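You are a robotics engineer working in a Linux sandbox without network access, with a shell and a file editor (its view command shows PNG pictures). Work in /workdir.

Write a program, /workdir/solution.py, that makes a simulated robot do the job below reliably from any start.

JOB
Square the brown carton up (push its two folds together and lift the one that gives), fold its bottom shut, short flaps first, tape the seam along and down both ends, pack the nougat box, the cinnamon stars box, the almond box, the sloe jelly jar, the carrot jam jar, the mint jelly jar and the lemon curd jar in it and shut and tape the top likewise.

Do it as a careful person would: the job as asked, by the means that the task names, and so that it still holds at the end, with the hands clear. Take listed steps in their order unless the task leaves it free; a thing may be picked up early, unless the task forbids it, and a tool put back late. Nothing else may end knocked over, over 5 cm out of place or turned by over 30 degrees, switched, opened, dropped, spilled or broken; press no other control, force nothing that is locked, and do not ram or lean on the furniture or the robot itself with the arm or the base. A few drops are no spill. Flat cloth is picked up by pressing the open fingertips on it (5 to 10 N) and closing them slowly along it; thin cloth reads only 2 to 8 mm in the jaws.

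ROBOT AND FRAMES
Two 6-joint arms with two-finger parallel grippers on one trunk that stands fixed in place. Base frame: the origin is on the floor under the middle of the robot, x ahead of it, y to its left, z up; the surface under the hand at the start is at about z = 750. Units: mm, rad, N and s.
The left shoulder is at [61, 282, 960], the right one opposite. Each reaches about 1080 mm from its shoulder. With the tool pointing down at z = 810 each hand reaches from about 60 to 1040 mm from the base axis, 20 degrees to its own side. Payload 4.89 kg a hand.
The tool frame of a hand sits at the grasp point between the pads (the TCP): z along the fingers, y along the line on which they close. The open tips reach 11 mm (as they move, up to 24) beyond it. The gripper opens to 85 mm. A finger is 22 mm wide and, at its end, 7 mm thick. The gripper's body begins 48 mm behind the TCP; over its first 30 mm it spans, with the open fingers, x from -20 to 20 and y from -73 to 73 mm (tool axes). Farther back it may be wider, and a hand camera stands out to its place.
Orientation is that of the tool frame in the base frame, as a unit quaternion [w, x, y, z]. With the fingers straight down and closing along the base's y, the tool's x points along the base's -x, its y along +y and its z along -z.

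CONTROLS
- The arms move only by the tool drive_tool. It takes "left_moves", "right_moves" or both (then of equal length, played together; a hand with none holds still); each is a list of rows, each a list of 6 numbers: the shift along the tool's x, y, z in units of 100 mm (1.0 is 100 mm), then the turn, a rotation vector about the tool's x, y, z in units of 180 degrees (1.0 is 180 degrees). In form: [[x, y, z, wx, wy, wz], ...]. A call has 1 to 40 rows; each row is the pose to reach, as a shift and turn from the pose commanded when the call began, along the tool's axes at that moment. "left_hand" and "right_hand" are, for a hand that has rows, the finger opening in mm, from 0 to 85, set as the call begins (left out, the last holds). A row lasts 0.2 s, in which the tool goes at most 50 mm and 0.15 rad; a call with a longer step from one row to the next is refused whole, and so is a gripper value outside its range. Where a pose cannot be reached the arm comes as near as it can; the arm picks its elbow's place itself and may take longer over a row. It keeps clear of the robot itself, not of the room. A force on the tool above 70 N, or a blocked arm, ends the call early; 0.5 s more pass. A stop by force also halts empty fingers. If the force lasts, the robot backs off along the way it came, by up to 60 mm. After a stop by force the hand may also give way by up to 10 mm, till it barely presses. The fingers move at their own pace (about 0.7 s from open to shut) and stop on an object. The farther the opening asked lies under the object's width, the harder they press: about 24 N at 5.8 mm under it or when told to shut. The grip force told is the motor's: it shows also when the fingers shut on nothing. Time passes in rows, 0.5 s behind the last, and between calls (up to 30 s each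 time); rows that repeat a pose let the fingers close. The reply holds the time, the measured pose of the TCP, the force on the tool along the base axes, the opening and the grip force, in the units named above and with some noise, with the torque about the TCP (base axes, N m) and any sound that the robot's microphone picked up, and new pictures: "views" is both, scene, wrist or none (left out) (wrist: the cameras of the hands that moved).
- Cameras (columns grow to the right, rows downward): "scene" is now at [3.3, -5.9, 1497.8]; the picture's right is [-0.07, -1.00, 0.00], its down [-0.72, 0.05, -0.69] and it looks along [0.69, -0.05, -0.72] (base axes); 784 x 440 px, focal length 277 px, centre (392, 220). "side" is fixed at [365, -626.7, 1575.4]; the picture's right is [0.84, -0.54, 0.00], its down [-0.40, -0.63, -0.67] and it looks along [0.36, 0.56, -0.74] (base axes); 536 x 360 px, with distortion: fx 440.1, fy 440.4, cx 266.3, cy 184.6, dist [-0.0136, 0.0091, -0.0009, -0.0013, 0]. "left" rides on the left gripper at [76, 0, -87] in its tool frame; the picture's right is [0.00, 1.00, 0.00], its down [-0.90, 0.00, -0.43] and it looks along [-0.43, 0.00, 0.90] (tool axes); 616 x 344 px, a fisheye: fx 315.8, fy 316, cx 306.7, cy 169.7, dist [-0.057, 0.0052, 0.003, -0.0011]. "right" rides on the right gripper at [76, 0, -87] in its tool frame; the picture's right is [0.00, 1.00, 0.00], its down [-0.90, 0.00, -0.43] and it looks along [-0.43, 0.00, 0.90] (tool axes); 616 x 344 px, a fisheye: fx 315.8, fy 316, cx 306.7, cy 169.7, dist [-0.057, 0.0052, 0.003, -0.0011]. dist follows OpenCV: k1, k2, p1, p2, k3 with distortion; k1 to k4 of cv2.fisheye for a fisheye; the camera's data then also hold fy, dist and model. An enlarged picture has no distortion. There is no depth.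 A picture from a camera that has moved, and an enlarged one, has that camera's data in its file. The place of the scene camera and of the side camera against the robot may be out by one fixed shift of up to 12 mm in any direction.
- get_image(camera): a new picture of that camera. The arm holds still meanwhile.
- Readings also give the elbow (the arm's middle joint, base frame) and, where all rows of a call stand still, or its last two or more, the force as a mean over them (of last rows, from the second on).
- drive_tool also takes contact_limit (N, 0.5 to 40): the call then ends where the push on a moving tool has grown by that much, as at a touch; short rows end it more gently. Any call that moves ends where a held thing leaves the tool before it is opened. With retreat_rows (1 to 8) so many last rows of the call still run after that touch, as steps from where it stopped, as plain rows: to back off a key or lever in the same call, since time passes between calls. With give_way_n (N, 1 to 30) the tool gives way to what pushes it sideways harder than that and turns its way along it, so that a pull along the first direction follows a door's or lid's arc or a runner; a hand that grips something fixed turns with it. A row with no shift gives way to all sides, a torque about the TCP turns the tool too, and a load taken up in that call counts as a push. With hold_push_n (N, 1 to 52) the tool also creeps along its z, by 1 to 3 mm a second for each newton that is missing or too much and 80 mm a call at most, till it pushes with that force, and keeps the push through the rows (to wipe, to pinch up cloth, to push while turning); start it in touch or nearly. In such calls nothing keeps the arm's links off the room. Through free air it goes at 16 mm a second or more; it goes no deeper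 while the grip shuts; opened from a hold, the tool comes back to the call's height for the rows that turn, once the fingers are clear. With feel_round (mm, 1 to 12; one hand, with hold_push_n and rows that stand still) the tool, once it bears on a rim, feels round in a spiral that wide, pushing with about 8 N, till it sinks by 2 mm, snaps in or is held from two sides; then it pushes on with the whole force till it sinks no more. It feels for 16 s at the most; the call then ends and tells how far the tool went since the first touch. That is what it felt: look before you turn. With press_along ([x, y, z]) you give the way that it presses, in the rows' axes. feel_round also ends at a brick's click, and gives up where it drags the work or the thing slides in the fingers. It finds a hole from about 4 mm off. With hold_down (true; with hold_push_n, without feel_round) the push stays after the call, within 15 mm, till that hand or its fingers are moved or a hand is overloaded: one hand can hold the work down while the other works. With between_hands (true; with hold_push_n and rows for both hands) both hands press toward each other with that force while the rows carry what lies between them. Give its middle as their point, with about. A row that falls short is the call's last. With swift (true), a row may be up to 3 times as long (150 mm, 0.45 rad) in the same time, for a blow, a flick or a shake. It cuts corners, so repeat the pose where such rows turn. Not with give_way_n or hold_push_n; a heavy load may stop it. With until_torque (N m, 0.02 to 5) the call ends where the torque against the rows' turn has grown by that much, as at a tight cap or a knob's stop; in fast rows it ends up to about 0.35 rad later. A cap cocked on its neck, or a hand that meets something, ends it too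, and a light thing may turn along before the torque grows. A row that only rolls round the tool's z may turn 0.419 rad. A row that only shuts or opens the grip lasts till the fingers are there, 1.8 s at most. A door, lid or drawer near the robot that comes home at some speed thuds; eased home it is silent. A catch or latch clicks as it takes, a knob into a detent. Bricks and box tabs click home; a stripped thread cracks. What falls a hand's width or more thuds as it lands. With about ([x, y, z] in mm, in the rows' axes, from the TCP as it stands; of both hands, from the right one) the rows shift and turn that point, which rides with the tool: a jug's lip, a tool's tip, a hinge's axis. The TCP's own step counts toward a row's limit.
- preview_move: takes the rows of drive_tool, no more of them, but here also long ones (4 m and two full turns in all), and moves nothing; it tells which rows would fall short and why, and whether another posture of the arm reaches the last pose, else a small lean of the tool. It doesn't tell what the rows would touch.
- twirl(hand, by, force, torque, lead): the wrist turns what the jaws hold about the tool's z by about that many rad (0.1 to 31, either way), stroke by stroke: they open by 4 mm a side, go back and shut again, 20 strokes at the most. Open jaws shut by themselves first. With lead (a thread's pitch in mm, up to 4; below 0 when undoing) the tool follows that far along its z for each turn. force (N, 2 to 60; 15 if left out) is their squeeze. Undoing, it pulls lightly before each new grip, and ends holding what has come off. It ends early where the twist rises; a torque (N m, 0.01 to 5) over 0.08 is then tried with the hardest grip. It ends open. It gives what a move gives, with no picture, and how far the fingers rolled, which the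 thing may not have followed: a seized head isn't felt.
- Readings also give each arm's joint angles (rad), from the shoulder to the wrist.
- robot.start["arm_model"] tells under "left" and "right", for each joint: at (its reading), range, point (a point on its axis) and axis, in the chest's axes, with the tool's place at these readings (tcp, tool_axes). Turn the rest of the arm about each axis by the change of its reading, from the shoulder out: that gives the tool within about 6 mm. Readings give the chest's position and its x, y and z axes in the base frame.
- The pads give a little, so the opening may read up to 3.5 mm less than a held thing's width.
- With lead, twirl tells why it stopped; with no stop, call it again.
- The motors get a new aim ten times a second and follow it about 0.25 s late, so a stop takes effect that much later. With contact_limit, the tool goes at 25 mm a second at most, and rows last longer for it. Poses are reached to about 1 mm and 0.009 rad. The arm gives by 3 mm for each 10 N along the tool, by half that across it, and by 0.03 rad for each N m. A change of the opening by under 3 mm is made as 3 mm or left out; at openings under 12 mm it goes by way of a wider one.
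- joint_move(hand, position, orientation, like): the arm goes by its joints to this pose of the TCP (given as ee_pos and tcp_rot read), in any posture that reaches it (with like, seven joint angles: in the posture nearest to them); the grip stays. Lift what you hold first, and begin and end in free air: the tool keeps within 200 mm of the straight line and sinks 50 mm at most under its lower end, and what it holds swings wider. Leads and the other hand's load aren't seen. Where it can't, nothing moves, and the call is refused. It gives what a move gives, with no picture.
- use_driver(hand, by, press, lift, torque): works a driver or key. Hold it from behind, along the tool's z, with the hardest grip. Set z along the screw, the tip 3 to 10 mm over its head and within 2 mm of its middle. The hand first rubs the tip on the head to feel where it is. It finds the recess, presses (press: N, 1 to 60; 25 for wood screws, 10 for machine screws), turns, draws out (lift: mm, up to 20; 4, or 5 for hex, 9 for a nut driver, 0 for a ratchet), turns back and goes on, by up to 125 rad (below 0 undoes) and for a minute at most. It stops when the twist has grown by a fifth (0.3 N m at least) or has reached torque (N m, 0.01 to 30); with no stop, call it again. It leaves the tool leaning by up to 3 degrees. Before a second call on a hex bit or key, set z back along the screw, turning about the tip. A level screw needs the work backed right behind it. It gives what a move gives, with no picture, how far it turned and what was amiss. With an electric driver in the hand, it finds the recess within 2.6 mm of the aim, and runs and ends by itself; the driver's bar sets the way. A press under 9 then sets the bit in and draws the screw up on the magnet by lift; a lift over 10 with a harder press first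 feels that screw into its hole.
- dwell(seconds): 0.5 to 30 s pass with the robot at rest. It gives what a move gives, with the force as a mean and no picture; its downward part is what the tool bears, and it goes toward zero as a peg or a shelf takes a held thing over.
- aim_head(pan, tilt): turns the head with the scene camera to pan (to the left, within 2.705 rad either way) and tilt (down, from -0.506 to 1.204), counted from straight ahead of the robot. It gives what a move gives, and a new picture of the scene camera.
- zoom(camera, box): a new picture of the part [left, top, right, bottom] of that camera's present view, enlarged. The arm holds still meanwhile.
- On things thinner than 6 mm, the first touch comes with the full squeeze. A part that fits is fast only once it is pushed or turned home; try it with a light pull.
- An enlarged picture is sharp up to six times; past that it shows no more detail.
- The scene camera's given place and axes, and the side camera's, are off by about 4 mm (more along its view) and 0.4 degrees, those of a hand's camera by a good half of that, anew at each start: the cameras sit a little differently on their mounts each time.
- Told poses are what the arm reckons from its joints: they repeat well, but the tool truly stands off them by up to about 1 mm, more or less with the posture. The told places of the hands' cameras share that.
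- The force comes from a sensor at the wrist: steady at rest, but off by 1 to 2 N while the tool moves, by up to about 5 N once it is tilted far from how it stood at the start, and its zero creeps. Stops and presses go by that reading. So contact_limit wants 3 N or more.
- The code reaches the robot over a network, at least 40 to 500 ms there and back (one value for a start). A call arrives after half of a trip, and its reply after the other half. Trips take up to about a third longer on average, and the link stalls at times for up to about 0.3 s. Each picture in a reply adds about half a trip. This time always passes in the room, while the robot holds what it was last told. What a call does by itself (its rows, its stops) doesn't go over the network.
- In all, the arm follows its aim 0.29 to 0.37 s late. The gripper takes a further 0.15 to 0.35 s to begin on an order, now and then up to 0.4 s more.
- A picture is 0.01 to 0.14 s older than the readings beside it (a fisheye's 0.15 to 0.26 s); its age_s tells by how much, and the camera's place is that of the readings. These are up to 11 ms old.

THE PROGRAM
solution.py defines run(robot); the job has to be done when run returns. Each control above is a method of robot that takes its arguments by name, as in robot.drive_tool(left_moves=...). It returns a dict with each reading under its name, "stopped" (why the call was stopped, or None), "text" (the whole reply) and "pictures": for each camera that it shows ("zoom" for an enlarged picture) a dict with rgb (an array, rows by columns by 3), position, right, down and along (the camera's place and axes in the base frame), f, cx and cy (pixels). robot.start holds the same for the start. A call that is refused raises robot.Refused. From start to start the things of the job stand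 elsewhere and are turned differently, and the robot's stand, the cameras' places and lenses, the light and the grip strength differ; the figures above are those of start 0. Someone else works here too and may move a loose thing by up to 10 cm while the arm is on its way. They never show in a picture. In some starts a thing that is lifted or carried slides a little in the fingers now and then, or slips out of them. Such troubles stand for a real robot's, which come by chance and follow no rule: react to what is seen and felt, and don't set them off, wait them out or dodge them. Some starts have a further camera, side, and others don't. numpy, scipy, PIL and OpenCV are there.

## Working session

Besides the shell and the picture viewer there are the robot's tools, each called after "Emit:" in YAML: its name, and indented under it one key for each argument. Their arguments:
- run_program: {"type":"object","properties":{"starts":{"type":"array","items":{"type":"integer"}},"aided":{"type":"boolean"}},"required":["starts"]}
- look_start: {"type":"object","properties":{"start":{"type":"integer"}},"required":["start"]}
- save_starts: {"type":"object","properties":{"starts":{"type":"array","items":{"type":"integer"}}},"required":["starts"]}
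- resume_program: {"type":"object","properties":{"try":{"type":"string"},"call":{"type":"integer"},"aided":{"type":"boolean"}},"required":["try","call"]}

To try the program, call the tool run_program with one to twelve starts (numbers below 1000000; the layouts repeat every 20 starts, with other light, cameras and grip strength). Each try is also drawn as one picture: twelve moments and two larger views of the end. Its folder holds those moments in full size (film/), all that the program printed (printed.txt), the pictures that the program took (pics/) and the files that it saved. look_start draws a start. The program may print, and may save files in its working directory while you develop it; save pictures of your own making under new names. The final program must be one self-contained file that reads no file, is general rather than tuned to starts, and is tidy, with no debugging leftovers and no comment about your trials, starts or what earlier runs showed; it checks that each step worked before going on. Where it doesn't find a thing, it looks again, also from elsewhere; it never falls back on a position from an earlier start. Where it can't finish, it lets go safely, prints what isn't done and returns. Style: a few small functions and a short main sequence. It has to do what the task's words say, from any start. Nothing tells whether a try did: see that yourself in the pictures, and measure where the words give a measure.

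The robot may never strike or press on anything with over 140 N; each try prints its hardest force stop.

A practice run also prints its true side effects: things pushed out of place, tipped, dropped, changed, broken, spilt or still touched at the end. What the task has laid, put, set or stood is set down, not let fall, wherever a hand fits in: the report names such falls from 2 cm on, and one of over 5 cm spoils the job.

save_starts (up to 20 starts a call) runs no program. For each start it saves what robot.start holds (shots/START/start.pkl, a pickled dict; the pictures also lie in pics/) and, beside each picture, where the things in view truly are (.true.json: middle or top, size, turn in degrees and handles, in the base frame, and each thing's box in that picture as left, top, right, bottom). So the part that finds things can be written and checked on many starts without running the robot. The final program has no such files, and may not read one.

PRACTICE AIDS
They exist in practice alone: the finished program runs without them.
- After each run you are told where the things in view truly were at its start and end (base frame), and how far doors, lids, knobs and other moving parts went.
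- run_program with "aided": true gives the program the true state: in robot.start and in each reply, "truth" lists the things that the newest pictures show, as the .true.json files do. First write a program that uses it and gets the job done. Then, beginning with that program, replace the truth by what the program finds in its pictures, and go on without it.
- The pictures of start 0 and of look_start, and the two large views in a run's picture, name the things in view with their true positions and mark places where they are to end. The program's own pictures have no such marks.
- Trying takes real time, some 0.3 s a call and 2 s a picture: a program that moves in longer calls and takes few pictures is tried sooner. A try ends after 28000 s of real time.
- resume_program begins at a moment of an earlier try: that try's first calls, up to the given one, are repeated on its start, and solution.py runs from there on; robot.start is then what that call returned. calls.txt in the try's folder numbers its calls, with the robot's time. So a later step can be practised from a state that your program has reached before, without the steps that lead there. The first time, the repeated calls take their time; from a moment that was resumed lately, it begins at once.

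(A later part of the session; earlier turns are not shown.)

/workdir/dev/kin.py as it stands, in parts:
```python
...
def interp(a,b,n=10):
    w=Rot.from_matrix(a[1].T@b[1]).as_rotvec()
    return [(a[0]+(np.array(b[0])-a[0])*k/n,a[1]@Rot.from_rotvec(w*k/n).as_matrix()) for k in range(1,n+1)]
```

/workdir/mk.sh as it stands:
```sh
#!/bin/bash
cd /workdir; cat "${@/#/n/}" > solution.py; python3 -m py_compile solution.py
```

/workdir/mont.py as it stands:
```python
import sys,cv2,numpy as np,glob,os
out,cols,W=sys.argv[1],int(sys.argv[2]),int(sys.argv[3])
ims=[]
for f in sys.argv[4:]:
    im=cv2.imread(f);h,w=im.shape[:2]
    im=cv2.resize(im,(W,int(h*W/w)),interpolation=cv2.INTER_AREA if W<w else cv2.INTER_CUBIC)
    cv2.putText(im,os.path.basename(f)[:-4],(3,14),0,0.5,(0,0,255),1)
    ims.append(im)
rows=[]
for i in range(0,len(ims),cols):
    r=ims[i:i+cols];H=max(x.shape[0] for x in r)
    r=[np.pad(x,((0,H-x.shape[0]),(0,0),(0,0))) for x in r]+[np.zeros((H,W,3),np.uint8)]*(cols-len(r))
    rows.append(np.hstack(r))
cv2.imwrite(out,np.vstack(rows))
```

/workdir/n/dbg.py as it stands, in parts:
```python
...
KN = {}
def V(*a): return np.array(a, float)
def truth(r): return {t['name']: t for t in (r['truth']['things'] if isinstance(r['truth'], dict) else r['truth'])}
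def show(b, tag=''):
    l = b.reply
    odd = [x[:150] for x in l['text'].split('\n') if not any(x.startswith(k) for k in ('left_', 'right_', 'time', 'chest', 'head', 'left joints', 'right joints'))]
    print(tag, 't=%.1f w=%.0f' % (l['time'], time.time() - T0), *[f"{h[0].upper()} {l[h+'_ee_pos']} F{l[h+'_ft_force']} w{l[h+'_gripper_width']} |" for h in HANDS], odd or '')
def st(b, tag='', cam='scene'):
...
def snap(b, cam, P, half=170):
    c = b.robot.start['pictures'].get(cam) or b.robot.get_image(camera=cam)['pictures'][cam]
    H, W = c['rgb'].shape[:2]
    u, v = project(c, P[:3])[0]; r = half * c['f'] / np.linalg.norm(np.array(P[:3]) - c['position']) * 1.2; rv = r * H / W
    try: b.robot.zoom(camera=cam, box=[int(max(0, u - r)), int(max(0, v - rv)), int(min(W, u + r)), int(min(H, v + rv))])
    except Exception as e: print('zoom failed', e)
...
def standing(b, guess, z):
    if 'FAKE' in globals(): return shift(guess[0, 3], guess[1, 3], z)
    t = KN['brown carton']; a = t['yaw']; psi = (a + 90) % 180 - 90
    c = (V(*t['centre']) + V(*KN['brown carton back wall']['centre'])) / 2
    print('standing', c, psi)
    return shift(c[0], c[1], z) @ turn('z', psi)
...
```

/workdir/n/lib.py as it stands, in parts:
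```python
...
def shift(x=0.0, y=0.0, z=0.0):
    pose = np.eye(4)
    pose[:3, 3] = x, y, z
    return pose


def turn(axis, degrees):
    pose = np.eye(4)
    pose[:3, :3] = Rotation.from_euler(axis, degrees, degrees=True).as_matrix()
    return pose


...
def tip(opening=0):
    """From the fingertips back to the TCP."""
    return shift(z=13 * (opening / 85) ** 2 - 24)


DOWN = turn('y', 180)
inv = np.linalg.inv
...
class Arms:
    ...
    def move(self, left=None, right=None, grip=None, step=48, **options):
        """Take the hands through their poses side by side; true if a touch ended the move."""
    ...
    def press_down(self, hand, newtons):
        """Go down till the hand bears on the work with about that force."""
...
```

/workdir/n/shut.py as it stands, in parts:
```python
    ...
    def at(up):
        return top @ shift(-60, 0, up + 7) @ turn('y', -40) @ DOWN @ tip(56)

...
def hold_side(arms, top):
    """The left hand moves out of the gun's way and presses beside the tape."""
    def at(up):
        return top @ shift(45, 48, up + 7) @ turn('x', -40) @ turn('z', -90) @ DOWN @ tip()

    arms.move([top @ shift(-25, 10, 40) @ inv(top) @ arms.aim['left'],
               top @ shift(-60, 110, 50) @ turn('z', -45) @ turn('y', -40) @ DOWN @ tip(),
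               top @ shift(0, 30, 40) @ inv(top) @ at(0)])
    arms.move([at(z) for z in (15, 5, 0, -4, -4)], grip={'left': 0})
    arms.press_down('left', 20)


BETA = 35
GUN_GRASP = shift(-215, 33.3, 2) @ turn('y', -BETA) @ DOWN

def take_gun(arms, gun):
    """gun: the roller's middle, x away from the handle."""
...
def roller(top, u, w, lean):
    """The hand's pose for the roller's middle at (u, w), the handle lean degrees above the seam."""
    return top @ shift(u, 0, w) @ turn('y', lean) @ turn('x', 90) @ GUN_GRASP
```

View /workdir/v/a.png

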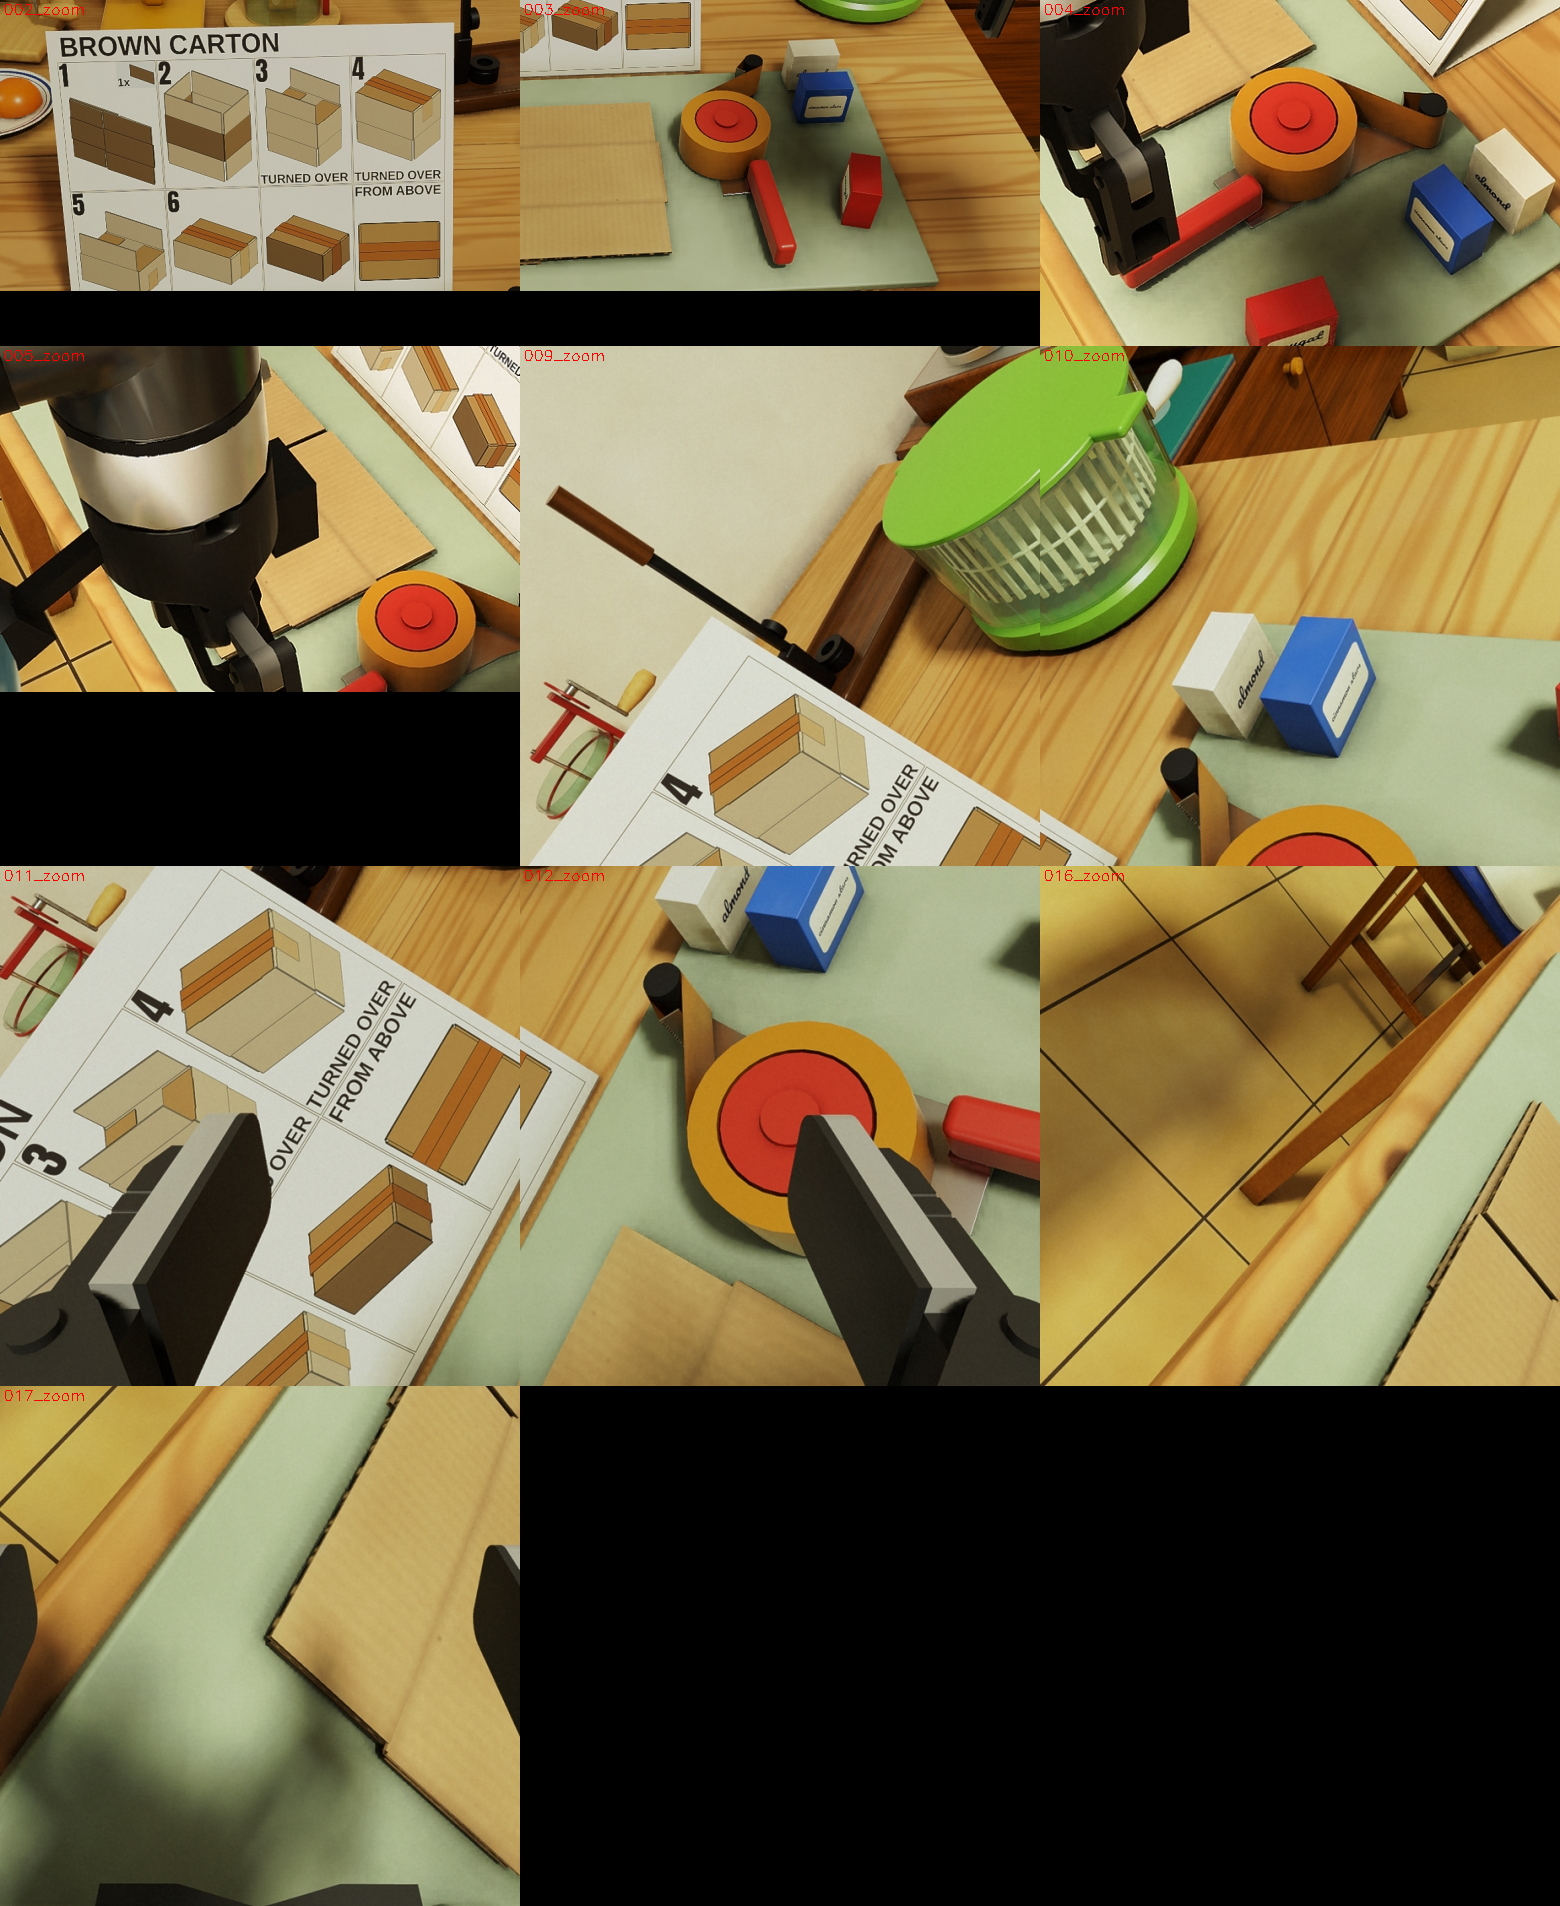

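View /workdir/v/b.png

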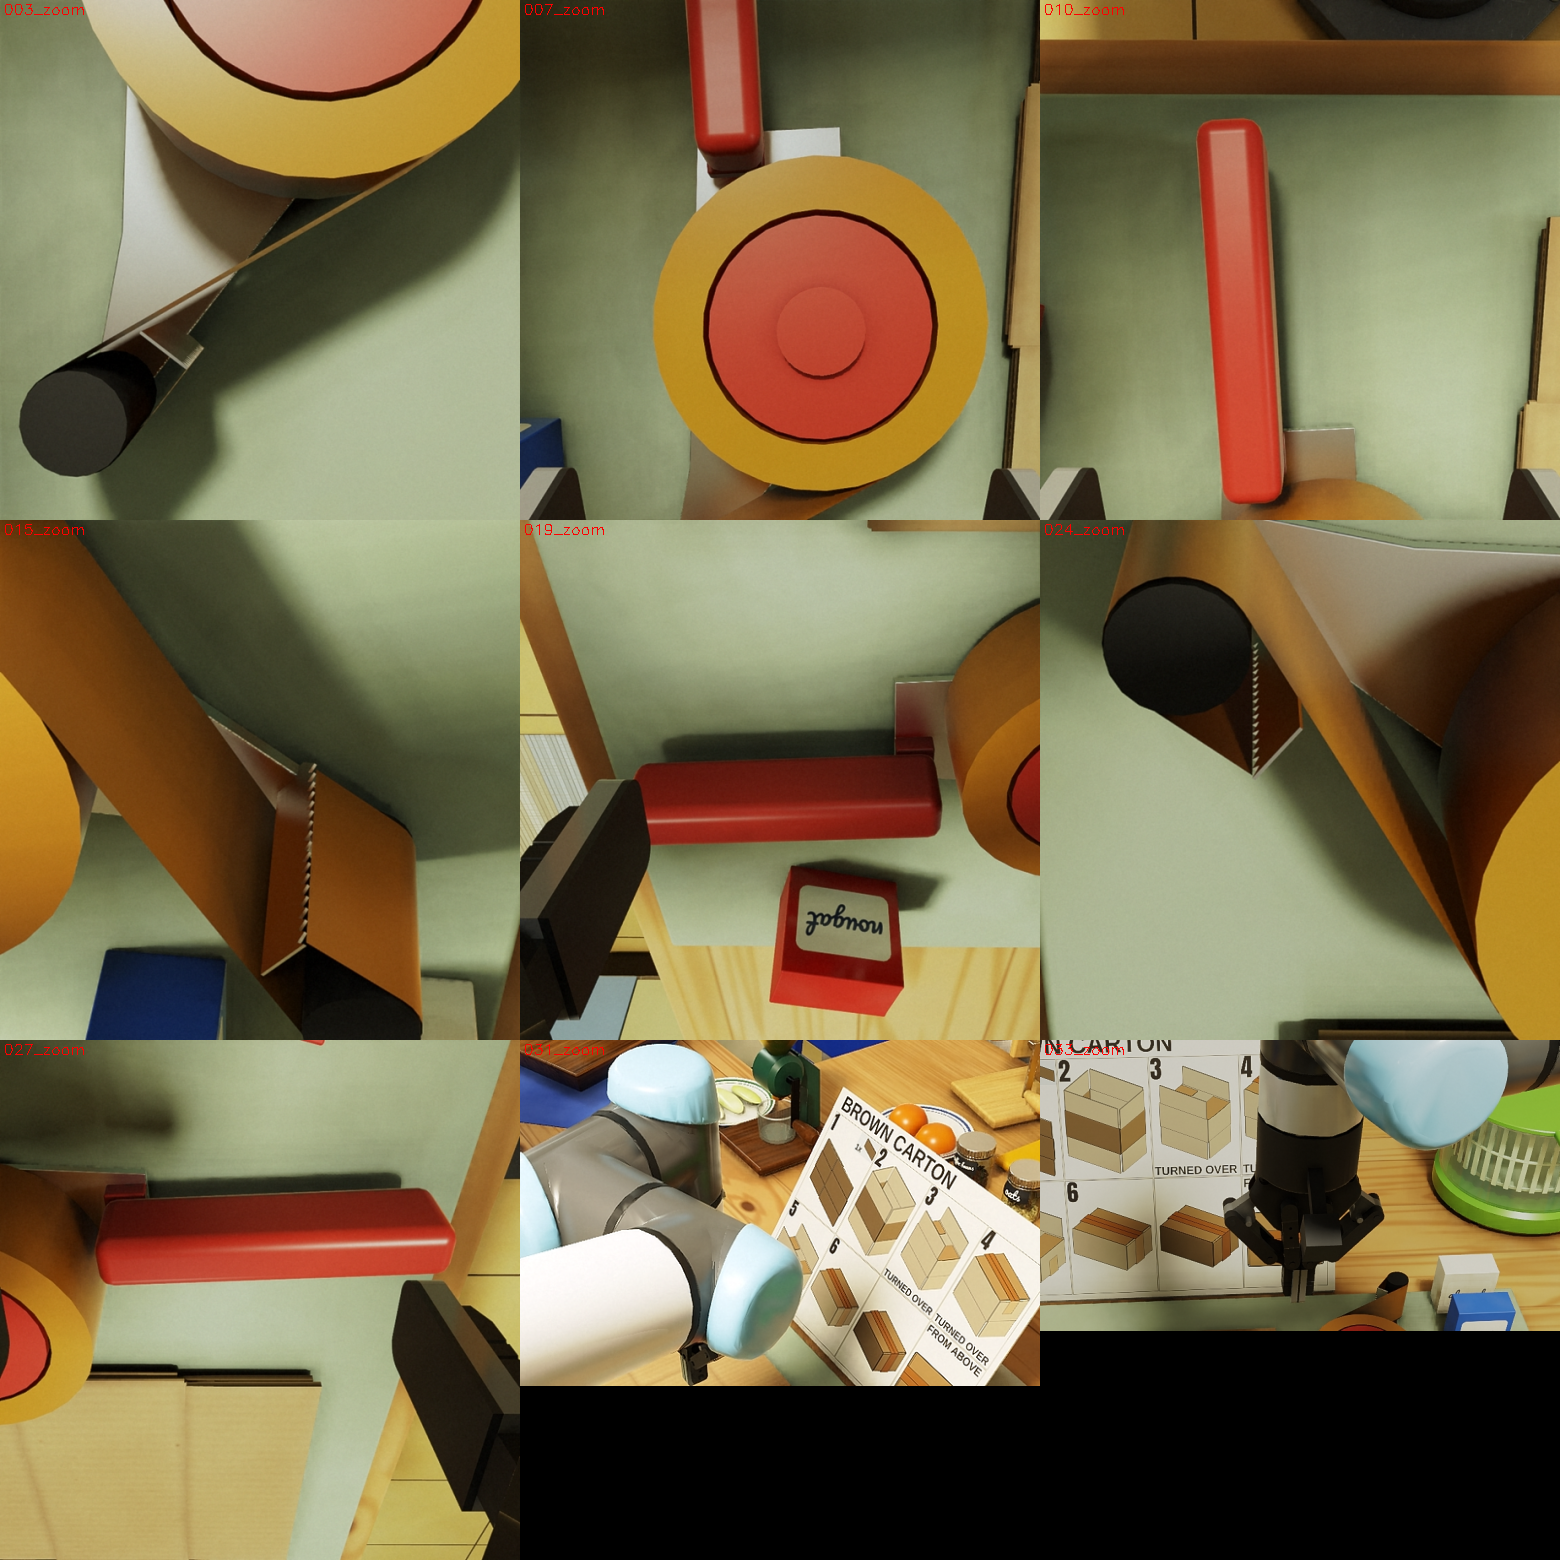

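```bash
cd /workdir; sed -n 25,31p runs/021_start14/calls.txt | cut -c1-160
python3 - <<'E'
import re
s=open('n/shut.py').read()
s=s.replace("BETA = 35\nGUN_GRASP = shift(-215, 33.3, 2)","BETA = 45\nGUN_GRASP = shift(-194, 33.3, 1)")
s=s.replace("""top @ shift(0, 30, 40) @ inv(top) @ at(0)])""","""top @ shift(0, 30, 40) @ inv(top) @ at(0)], grip={'left': 70})""")
open('n/shut.py','w').write(s)
E
cat > n/x2.py <<'E'
def run(robot):
    arms = Arms(robot); KN.update(truth(robot.start)); arms.aim['left'][2, 3] -= 4
    o = V(-6, -35, 0) if arms.aim['left'][0, 3] > 510 else V(-50, -50, 0)
    try: tape(arms, shift(*o))
    except Failed as e:
        st(arms, 'FAILED ' + str(e)); snap(arms, 'side', V(600, 0, 880), 250)
def tape(arms, O):
    top = standing(arms, None, 933); c = top[:3, 3]
    take_gun(arms, O @ shift(802, -247, 791) @ turn('z', 3)); st(arms, 'gun')
    G = lambda u, w, a: roller(top, u, w, a)
    A = 108
    arms.move(right=[shift(0, -90, 0) @ G(130, 60, 60), G(140, 10, 85), G(134, -58, A), G(134, -58, A)]); st(arms, 'ready')
    for u, w in ((122, -58), (118, -58), (114, -58), (114, -50), (110, -50), (110, -42), (106, -42), (106, -34), (108, -20)):
        arms.move(right=[G(u, w, A)] * 2); show(arms, 'wall %d %d' % (u, w))
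        if w in (-58, -50, -42, -20) and u < 116: snap(arms, 'side', c + V(110, 0, -30), 90)
    arms.move(right=[G(*p) for p in ((110, -12, 100), (111, -5, 92), (112, 1, 85), (111, 5.5, 80), (108, 8, 75), (103, 8, 70), (97, 7.5, 66), (90, 7, 62))]); st(arms, 'corner'); snap(arms, 'side', c + V(90, 0, -10), 110)
    arms.move(right=[G(u, 7, 62) for u in (80, 68, 56, 44, 44)]); st(arms, 'top'); snap(arms, 'side', c + V(70, 0, 0), 110)
E
./mk.sh lib.py dbg.py open.py shut.py x2.py
```

```text
25 66.0 s get_image
26 71.4 s drive_tool
27 73.7 s drive_tool
28 73.8 s get_image
29 77.3 s drive_tool
30 78.9 s drive_tool
31 80.9 s drive_tool
```

Emit:
resume_program:
  try: "021_start14"
  call: 28
  aided: true

```text
start 14: the program ran to its end; ended at 107 s after 36 calls; force stops 0; side effects: pc carton back bottom is still touched; pc carton front bottom is still touched; pc gun is still touched; picture: runs/022_start14/film.png
truly, at the start (base frame, mm): brown carton middle [649.0, 102.0, 764.0], turned -90.0 degrees; nougat box middle [612.0, -365.0, 792.0], turned 34.0 degrees; brown carton inside top [607.0, 102.0, 838.0], turned -90.0 degrees; cinnamon stars box middle [745.0, -366.0, 792.0], turned -90.0 degrees; almond box middle [811.0, -367.0, 792.0], turned -90.0 degrees; sloe jelly jar middle [827.0, 370.0, 794.0], turned 162.0 degrees; carrot jam jar middle [615.0, 295.0, 794.0], turned -74.0 degrees; mint jelly jar middle [539.0, 282.0, 794.0], turned 78.0 degrees; lemon curd jar middle [718.0, 270.0, 794.0], turned -20.0 degrees; red tape gun middle [651.0, -240.0, 791.0], turned 3.0 degrees; brown carton right bottom flap middle [567.0, -76.0, 766.0], turned to -0.0 degrees (shut 90.0, open 0.0); brown carton left wall middle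 [649.0, 134.0, 770.0], turned to 2.0 degrees (shut 90.0, open 0.0); brown carton left top flap middle [730.0, 134.0, 770.0], turned to 0.0 degrees (shut 90.0, open 0.0); brown carton back bottom flap middle [563.0, -43.0, 773.0], turned to 0.0 degrees (shut 90.0, open 0.0); brown carton right wall middle [648.0, -76.0, 766.0], turned to 2.0 degrees (shut 90.0, open 0.0); brown carton left bottom flap middle [568.0, 135.0, 770.0], turned to 0.0 degrees (shut 90.0, open 0.0)
truly, at the end (base frame, mm): brown carton middle [595.0, -67.0, 883.0], turned -5.0 degrees; nougat box middle [612.0, -365.0, 792.0], turned 34.0 degrees; brown carton inside top [601.0, 7.0, 926.0], turned -5.0 degrees; cinnamon stars box middle [745.0, -366.0, 792.0], turned -90.0 degrees; almond box middle [811.0, -367.0, 792.0], turned -90.0 degrees; sloe jelly jar middle [827.0, 370.0, 794.0], turned 162.0 degrees; carrot jam jar middle [615.0, 295.0, 794.0], turned -74.0 degrees; mint jelly jar middle [539.0, 282.0, 794.0], turned 78.0 degrees; lemon curd jar middle [718.0, 270.0, 794.0], turned -20.0 degrees; brown carton left bottom flap middle [531.0, 12.0, 928.0], turned to 90.0 degrees (shut 90.0, open 0.0); brown carton left wall middle [494.0, 15.0, 883.0], turned to 89.9 degrees (shut 90.0, open 0.0); red tape gun middle [624.0, 4.0, 1093.0], turned -5.0 degrees; brown carton back bottom flap middle [604.0, 44.0, 931.0], turned to 90.3 degrees (shut 90.0, open 0.0); brown carton front bottom flap middle [598.0, -31.0, 931.0], turned to 90.3 degrees (shut 90.0, open 0.0); brown carton back wall middle [607.0, 81.0, 883.0], turned to 90.1 degrees (shut 90.0, open 0.0); brown carton right bottom flap middle [671.0, 1.0, 928.0], turned to 90.0 degrees (shut 90.0, open 0.0)
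truly, parts that move: brown carton right bottom flap turns from 90 (shut) to 0 (open) degrees: -0 at the start, -0.5 to 98.9 on the way, 90 at the end; brown carton left wall turns from 90 (shut) to 0 (open) degrees: 2 at the start, 2 to 92.9 on the way, 89.9 at the end; brown carton left top flap turns from 90 (shut) to 0 (open) degrees: 0 at the start, -0.7 to 0 on the way, -0.7 at the end; brown carton back bottom flap turns from 90 (shut) to 0 (open) degrees: 0 at the start, -1.5 to 90.5 on the way, 90.3 at the end; brown carton right wall turns from 90 (shut) to 0 (open) degrees: 2 at the start, 2 to 92.9 on the way, 90 at the end; brown carton left bottom flap turns from 90 (shut) to 0 (open) degrees: 0 at the start, 0 to 97.9 on the way, 90 at the end; brown carton back wall turns from 90 (shut) to 0 (open) degrees: 178 at the start, 87.1 to 178 on the way, 90.1 at the end; brown carton front bottom flap turns from 90 (shut) to 0 (open) degrees: 0 at the start, -1 to 90.3 on the way, 90.3 at the end
standing [602.   7. 883.] -5.0
gun t=82.7 w=629 L [529.8, 13.9, 953.7] F[2.1, 0.3, 16.9] w58.1 | R [600.3, -299.0, 971.8] F[-3.5, 0.4, -6.8] w22.0 | 
      carton[596, -68, 883] y-5 t90 carton inside[602, 6, 926] y-5 t lbf=90 lw=90 red tape gun[651, -279, 971] y3.0 t0 Kbf=90 fbf=90 Kw=90 rbf=90
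ready t=88.2 w=685 L [529.8, 14.3, 953.7] F[1.5, -1.2, 16.8] w58.1 | R [826.1, -13.2, 1049.5] F[-0.9, 2.5, -1.7] w22.0 | 
      carton[596, -67, 883] y-5 t90 carton inside[602, 7, 926] y-5 t lbf=90 lw=90 red tape gun[827, -12, 996] y173.0 t90 Kbf=90 fbf=90 Kw=90 rbf=90
wall 122 -58 t=89.6 w=698 L [529.7, 14.3, 953.7] F[1.9, -0.6, 16.9] w58.1 | R [814.5, -12.2, 1049.6] F[0.0, 3.0, -1.9] w22.0 | 
wall 118 -58 t=90.8 w=708 L [529.7, 14.3, 953.7] F[1.7, -0.4, 16.9] w58.1 | R [810.9, -11.8, 1049.0] F[1.9, 2.8, -2.0] w22.0 | 
wall 114 -58 t=92.0 w=717 L [529.6, 14.3, 953.7] F[1.3, -0.6, 17.1] w58.1 | R [808.0, -11.4, 1050.4] F[4.3, 2.5, -2.0] w22.0 | 
wall 114 -50 t=93.6 w=733 L [529.5, 14.3, 953.7] F[0.9, -0.4, 17.2] w58.1 | R [807.8, -11.6, 1058.2] F[3.3, 2.7, -3.0] w22.0 | 
wall 110 -50 t=95.2 w=748 L [529.4, 14.3, 953.6] F[0.3, -0.2, 17.2] w58.5 | R [805.0, -11.5, 1058.6] F[6.0, 2.8, -2.4] w22.0 | 
wall 110 -42 t=96.8 w=767 L [529.3, 14.1, 953.7] F[0.2, -0.2, 17.3] w58.5 | R [804.8, -11.6, 1065.2] F[5.2, 2.4, -3.0] w22.0 | ['heard: rip']
wall 106 -42 t=98.4 w=783 L [529.0, 14.1, 953.7] F[-1.3, 0.0, 17.2] w58.5 | R [801.7, -11.6, 1067.6] F[7.8, 3.6, -2.9] w22.0 | 
wall 106 -34 t=100.0 w=798 L [528.8, 14.1, 953.7] F[-1.4, 0.2, 17.3] w58.5 | R [801.2, -11.1, 1074.5] F[6.8, 2.3, -3.1] w22.4 | ['heard: rip']
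wall 108 -20 t=101.3 w=807 L [528.8, 14.1, 953.7] F[-1.4, 0.1, 17.0] w58.5 | R [802.4, -11.4, 1088.5] F[5.8, 2.3, -3.4] w22.4 | 
corner t=104.1 w=836 L [528.8, 14.1, 953.7] F[-0.8, 0.4, 16.8] w58.5 | R [628.9, 2.7, 1130.0] F[-1.9, 2.3, 3.9] w22.0 | ['heard: rip']
      carton[595, -67, 883] y-5 t90 carton inside[601, 7, 926] y-5 t lbf=90 lw=90 red tape gun[669, 0, 1093] y-5.0 t90 Kbf=90 fbf=90 Kw=90 rbf=90
top t=106.5 w=865 L [528.8, 14.1, 953.7] F[-0.4, 0.1, 16.6] w58.5 | R [583.1, 6.7, 1129.5] F[-0.7, 2.6, 3.8] w22.0 | ['heard: rip']
      carton[595, -67, 883] y-5 t90 carton inside[601, 7, 926] y-5 t lbf=90 lw=90 red tape gun[624, 4, 1093] y-5.0 t90 Kbf=90 fbf=90 Kw=90 rbf=90
```

```bash
cd /workdir; ls runs/022_start14/pics; python3 mont.py v/a.png 3 460 runs/022_start14/pics/*zoom.png
```

```text
038_scene.json
038_scene.png
044_scene.json
044_scene.png
047_scene.json
047_scene.png
051_side.json
051_side.png
052_zoom.json
052_zoom.png
055_side.json
055_side.png
056_zoom.json
056_zoom.png
058_side.json
058_side.png
059_zoom.json
059_zoom.png
061_side.json
061_side.png
062_zoom.json
062_zoom.png
064_side.json
064_side.png
065_zoom.json
065_zoom.png
069_side.json
069_side.png
070_zoom.json
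070_zoom.png
073_scene.json
073_scene.png
074_side.json
074_side.png
075_zoom.json
075_zoom.png
077_scene.json
077_scene.png
078_side.json
078_side.png
079_zoom.json
079_zoom.png
```

View /workdir/v/a.png

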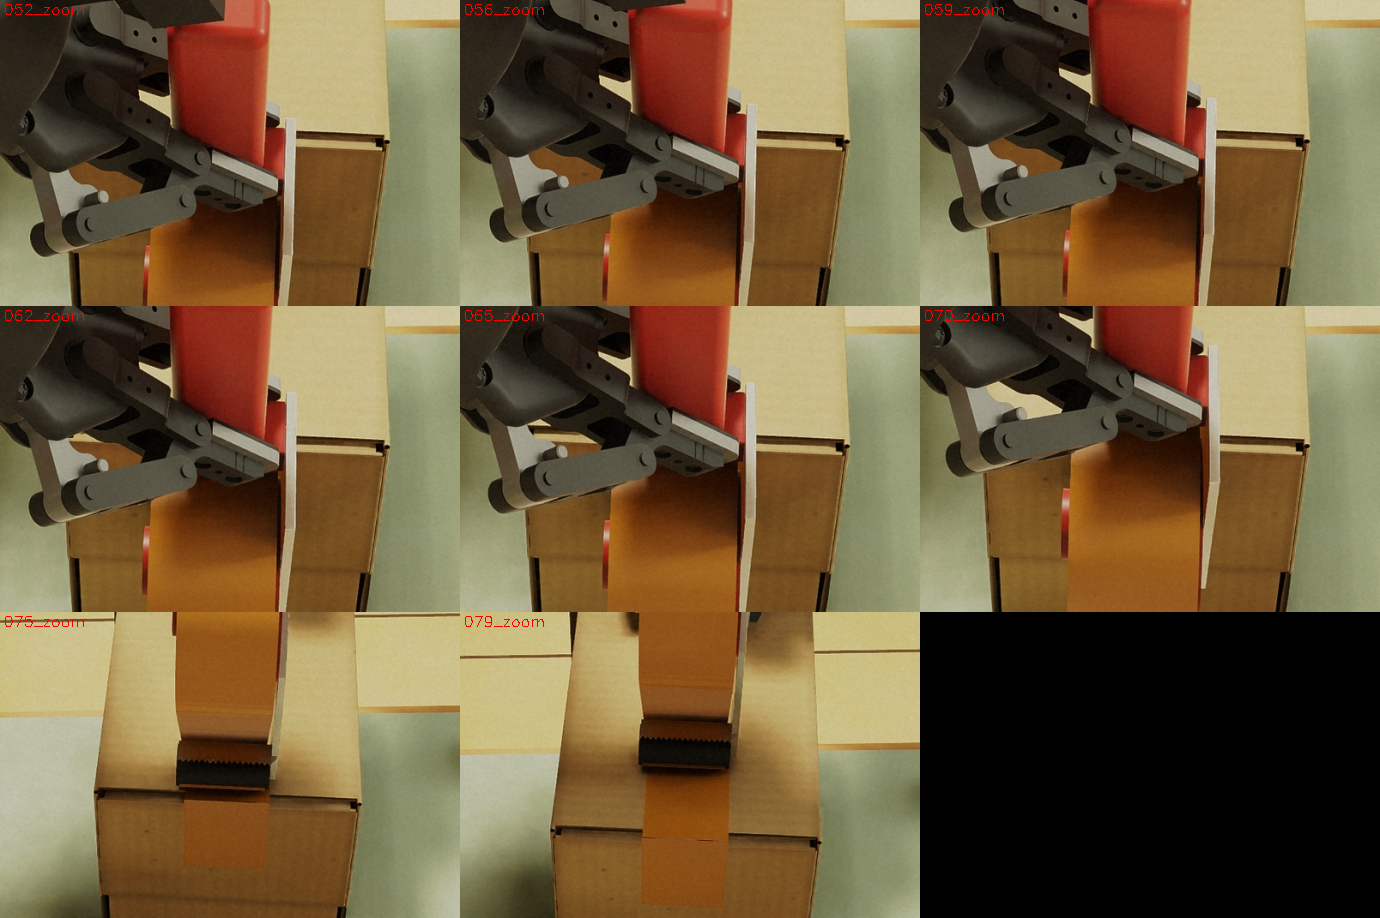

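```bash
cd /workdir; cat > geo.py <<'E'
import json,numpy as np,cv2
exec(open('/workdir/n/lib.py').read())
def cam(f): 
    c=json.load(open(f[:-4]+'.json' if f.endswith('png') else f)); return c
def ray(c,u,v):
    d=np.array(c['along'])+(u-c['cx'])/c['f']*np.array(c['right'])+(v-c['cy'])/c.get('fy',c['f'])*np.array(c['down']);return np.array(c['position']),d
def hit(c,u,v,frame,axis,val):
    p,d=ray(c,u,v);F=inv(frame);p=(F@[*p,1])[:3];d=F[:3,:3]@d
    return (p+d*(val-p[axis])/d[axis]).round(1)
E
python3 - <<'E'
exec(open('geo.py').read())
f='runs/022_start14/pics/079_zoom.png';c=cam(f);print(c, cv2.imread(f).shape)
s=cv2.imread(f).shape[1]/460
top=shift(601,7,933)@turn('z',-5)
for u,v in ((642-460,903-612),(728-460,906-612),(641-460,838-612),(553-460,835-612),(820-460,843-612)): print(hit(c,u*s,v*s,top,0,109))
E
cat > n/x2.py <<'E'
def run(robot):
    arms = Arms(robot); KN.update(truth(robot.start)); arms.aim['left'][2, 3] -= 4
    o = V(-6, -35, 0) if arms.aim['left'][0, 3] > 510 else V(-50, -50, 0)
    try: tape(arms, shift(*o))
    except Failed as e:
        st(arms, 'FAILED ' + str(e)); snap(arms, 'side', V(600, 0, 880), 250)
def hold_side(arms, top):
    def at(up):
        return top @ shift(76, 38, up + 7) @ turn('x', -45) @ turn('z', -90) @ DOWN @ tip()
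    arms.move([top @ shift(-25, 10, 35) @ inv(top) @ arms.aim['left'],
               top @ shift(-55, 105, 45) @ turn('z', -45) @ turn('y', -42) @ DOWN @ tip(),
               top @ shift(-20, 40, 35) @ inv(top) @ at(0)], grip={'left': 70})
    arms.move([at(z) for z in (20, 10, 4, 0, -4, -4)], grip={'left': 0})
    arms.press_down('left', 20)
def tape(arms, O):
    top = standing(arms, None, 933); c = top[:3, 3]
    gun = O @ shift(802, -247, 791) @ turn('z', 3)
    take_gun(arms, gun); show(arms, 'gun')
    G = lambda u, w, a: roller(top, u, w, a)
    A = 108
    arms.move(right=[shift(0, -90, 0) @ G(130, 60, 60), G(140, 10, 85), G(134, -52, A), G(134, -52, A)]); show(arms, 'ready')
    arms.move(right=[G(u, -52, A) for u in (122, 115, 110, 110)]); show(arms, 'wall')
    arms.move(right=[G(*p) for p in ((110, -42, A), (110, -32, A), (110, -22, 105), (110, -12, 100), (111, -5, 92), (112, 1, 85), (111, 5.5, 80), (108, 7, 75), (103, 7, 70), (97, 6.5, 66), (90, 6, 62), (75, 6, 62), (60, 6, 62), (48, 6, 62), (38, 6, 62), (38, 6, 62))]); show(arms, 'top')
    hold_side(arms, top); st(arms, 'side'); snap(arms, 'scene', c)
    arms.move(right=[G(u, np.interp(a, [35, 62], [2, 6]), a) for u, a in zip(np.linspace(28, -100, 10), np.linspace(60, 35, 10))] + [G(-100, 2, 35)]); st(arms, 'near edge'); snap(arms, 'side', c)
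    arms.move(right=[G(u, w, 35) for u, w in ((-107, 2), (-113, 2), (-117, 1), (-119, -2), (-119, -6), (-118, -11), (-117, -17), (-117, -17))]); st(arms, 'round')
    arms.move(right=[G(-116, w, 35) for w in (-24, -34, -44, -52, -52)]); st(arms, 'tail'); snap(arms, 'scene', c + V(-100, 0, 0))
    for a in (43, 50, 57, 64):
        arms.move(right=[G(-116 - max(0, a - 46) * .4, -52, a)] * 2); show(arms, 'tilt %d' % a)
    snap(arms, 'scene', c + V(-100, 0, 0))
    for u in (-135, -150, -175):
        arms.move(right=G(u, -52, 64), step=10); show(arms, 'away %d' % u)
    st(arms, 'away'); snap(arms, 'scene', c + V(-100, 0, 0)); snap(arms, 'side', c)
    arms.move(right=shift(0, -100, 0) @ G(-190, -20, 64), step=25); st(arms, 'off'); snap(arms, 'scene', c + V(-100, 0, 0))
E
./mk.sh lib.py dbg.py open.py shut.py x2.py
```

```text
{'position': [1264.7, -45.1, 1575.4], 'right': [0.0133, 0.9999, 0.0], 'down': [0.7139, -0.0095, -0.7002], 'along': [-0.7002, 0.0093, -0.7139], 'f': 1769.0, 'cx': 178.5, 'cy': 128.5, 'age_s': 0.128} (357, 536, 3)
[109.  -18.1 -79.3]
[109.   33.  -77.3]
[109.  -19.5 -19.4]
[109.  -69.8 -21.2]
[109.   81.3 -14.9]
```

Emit:
resume_program:
  try: "021_start14"
  call: 28
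  aided: true

```text
start 14: the program ran to its end; ended at 121 s after 35 calls; force stops 0; side effects: pc carton back bottom is still touched; pc gun is still touched; picture: runs/023_start14/film.png
truly, at the start (base frame, mm): brown carton middle [649.0, 102.0, 764.0], turned -90.0 degrees; nougat box middle [612.0, -365.0, 792.0], turned 34.0 degrees; brown carton inside top [607.0, 102.0, 838.0], turned -90.0 degrees; cinnamon stars box middle [745.0, -366.0, 792.0], turned -90.0 degrees; almond box middle [811.0, -367.0, 792.0], turned -90.0 degrees; sloe jelly jar middle [827.0, 370.0, 794.0], turned 162.0 degrees; carrot jam jar middle [615.0, 295.0, 794.0], turned -74.0 degrees; mint jelly jar middle [539.0, 282.0, 794.0], turned 78.0 degrees; lemon curd jar middle [718.0, 270.0, 794.0], turned -20.0 degrees; red tape gun middle [651.0, -240.0, 791.0], turned 3.0 degrees; brown carton right bottom flap middle [567.0, -76.0, 766.0], turned to -0.0 degrees (shut 90.0, open 0.0); brown carton left wall middle [649.0, 134.0, 770.0], turned to 2.0 degrees (shut 90.0, open 0.0); brown carton left top flap middle [730.0, 134.0, 770.0], turned to 0.0 degrees (shut 90.0, open 0.0); brown carton back bottom flap middle [563.0, -43.0, 773.0], turned to 0.0 degrees (shut 90.0, open 0.0); brown carton right wall middle [648.0, -76.0, 766.0], turned to 2.0 degrees (shut 90.0, open 0.0); brown carton left bottom flap middle [568.0, 135.0, 770.0], turned to 0.0 degrees (shut 90.0, open 0.0)
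truly, at the end (base frame, mm): brown carton middle [628.0, -77.0, 883.0], turned 3.0 degrees; nougat box middle [612.0, -365.0, 792.0], turned 34.0 degrees; brown carton inside top [624.0, -2.0, 926.0], turned 3.0 degrees; cinnamon stars box middle [745.0, -366.0, 792.0], turned -90.0 degrees; almond box middle [811.0, -367.0, 792.0], turned -90.0 degrees; sloe jelly jar middle [827.0, 370.0, 794.0], turned 162.0 degrees; carrot jam jar middle [615.0, 295.0, 794.0], turned -74.0 degrees; mint jelly jar middle [539.0, 282.0, 794.0], turned 78.0 degrees; lemon curd jar middle [718.0, 270.0, 794.0], turned -20.0 degrees; brown carton right bottom flap middle [694.0, 1.0, 928.0], turned to 90.0 degrees (shut 90.0, open 0.0); brown carton back bottom flap middle [622.0, 35.0, 931.0], turned to 90.3 degrees (shut 90.0, open 0.0); red tape gun middle [393.0, -84.0, 1070.0], turned -36.0 degrees; brown carton back wall middle [621.0, 72.0, 883.0], turned to 90.1 degrees (shut 90.0, open 0.0); brown carton right wall middle [731.0, 3.0, 883.0], turned to 89.9 degrees (shut 90.0, open 0.0); brown carton front bottom flap middle [626.0, -40.0, 931.0], turned to 90.3 degrees (shut 90.0, open 0.0); brown carton left bottom flap middle [554.0, -6.0, 928.0], turned to 90.0 degrees (shut 90.0, open 0.0)
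truly, parts that move: brown carton right bottom flap turns from 90 (shut) to 0 (open) degrees: -0 at the start, -0 to 90 on the way, 90 at the end; brown carton left wall turns from 90 (shut) to 0 (open) degrees: 2 at the start, 2 to 89.9 on the way, 89.9 at the end; brown carton left top flap turns from 90 (shut) to 0 (open) degrees: 0 at the start, -0.7 to 0 on the way, -0.7 at the end; brown carton back bottom flap turns from 90 (shut) to 0 (open) degrees: 0 at the start, 0 to 90.3 on the way, 90.3 at the end; brown carton right wall turns from 90 (shut) to 0 (open) degrees: 2 at the start, 2 to 89.9 on the way, 89.9 at the end; brown carton left bottom flap turns from 90 (shut) to 0 (open) degrees: 0 at the start, 0 to 90 on the way, 90 at the end; brown carton front bottom flap turns from 90 (shut) to 0 (open) degrees: 90.3 at the start, 90.3 to 90.3 on the way, 90.3 at the end; brown carton back wall turns from 90 (shut) to 0 (open) degrees: 90.2 at the start, 90.1 to 90.2 on the way, 90.1 at the end
=205 L [683.5, 55.0, 957.0] F[0.3, -0.9, 19.7] w0.0 | R [578.6, 7.6, 1131.3] F[-1.6, 3.5, 6.0] w22.4 | 
      carton[596, -67, 883] y-5 t90 carton inside[601, 7, 926] y-5 t rbf=90 red tape gun[621, 6, 1093] y-3.0 t90 Kbf=90 rw=90 Kw=90 fbf=90 lbf=90
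near edge t=103.5 w=237 L [683.5, 55.1, 957.0] F[-0.1, -1.0, 20.2] w0.0 | R [362.8, 25.7, 1078.0] F[-1.6, 2.4, 3.9] w22.0 | ['heard: rip, rip']
      carton[596, -67, 883] y-5 t90 carton inside[601, 7, 926] y-5 t rbf=90 red tape gun[419, 23, 1063] y-4.0 t90 Kbf=90 rw=90 Kw=90 fbf=90 lbf=90
round t=106.6 w=269 L [683.6, 55.1, 957.0] F[3.6, -1.6, 18.3] w0.0 | R [338.1, 28.2, 1067.5] F[-23.0, 5.2, 22.8] w22.8 | 
      carton[596, -67, 883] y-5 t90 carton inside[602, 7, 926] y-5 t rbf=90 red tape gun[394, 26, 1054] y-5.0 t90 Kbf=90 rw=90 Kw=90 fbf=90 lbf=90
tail t=108.6 w=289 L [685.4, 56.1, 957.2] F[9.7, -2.2, 17.2] w0.0 | R [338.5, 28.2, 1031.0] F[-25.4, 6.2, 19.2] w31.5 | 
      carton[617, -73, 883] y0 t90 carton inside[617, 1, 926] y0 t rbf=90 red tape gun[388, 29, 1033] y-7.0 t78 Kbf=90 rw=90 Kw=90 fbf=90 lbf=90
tilt 43 t=110.2 w=306 L [685.7, 56.6, 957.2] F[7.0, -0.2, 19.6] w0.0 | R [368.6, 26.3, 1037.8] F[-3.3, 3.0, -4.1] w22.0 | 
tilt 50 t=111.5 w=318 L [685.5, 56.6, 957.2] F[6.6, 0.4, 19.7] w0.0 | R [387.4, 25.0, 1051.6] F[-2.7, 3.7, -4.4] w22.0 | 
tilt 57 t=112.7 w=330 L [685.4, 56.6, 957.2] F[6.1, 0.1, 19.6] w0.0 | R [406.0, 23.6, 1062.6] F[-2.7, 3.7, -3.7] w22.0 | 
tilt 64 t=113.9 w=341 L [685.3, 56.6, 957.2] F[5.4, 0.0, 19.6] w0.0 | R [425.6, 21.7, 1070.2] F[-2.1, 3.7, -3.5] w22.0 | 
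away -135 t=115.3 w=353 L [685.1, 56.6, 957.2] F[5.0, 0.2, 19.5] w0.0 | R [414.2, 22.6, 1070.5] F[-1.4, 3.7, -4.0] w22.0 | 
away -150 t=116.5 w=364 L [685.0, 56.5, 957.2] F[4.7, 0.2, 19.4] w0.0 | R [399.0, 23.3, 1070.6] F[-1.2, 2.9, -3.8] w22.0 | 
away -175 t=117.9 w=377 L [684.9, 56.5, 957.2] F[4.4, 0.2, 19.6] w0.0 | R [374.6, 25.7, 1070.3] F[-1.9, 3.2, -3.7] w22.0 | ['heard: snap']
away t=117.9 w=377 L [684.9, 56.5, 957.2] F[4.4, 0.2, 19.6] w0.0 | R [374.6, 25.7, 1070.3] F[-1.9, 3.2, -3.7] w22.0 | ['heard: snap']
      carton[628, -76, 883] y3 t90 carton inside[624, -2, 926] y3 t rbf=90 Kbf=90 red tape gun[409, 14, 1038] y-36.0 t77 Kw=90 rw=90 fbf=90 lbf=90
off t=120.6 w=407 L [684.7, 56.4, 957.3] F[3.4, 0.3, 20.1] w0.0 | R [358.5, -72.6, 1102.5] F[-1.9, 3.6, -4.4] w22.0 | 
      carton[628, -77, 883] y3 t90 carton inside[624, -2, 926] y3 t rbf=90 Kbf=90 red tape gun[393, -84, 1070] y-36.0 t77 Kw=90 rw=90 fbf=90 lbf=90
```

```bash
cd /workdir; python3 mont.py v/a.png 3 500 runs/023_start14/pics/*zoom.png
```

```text
(no output)
```

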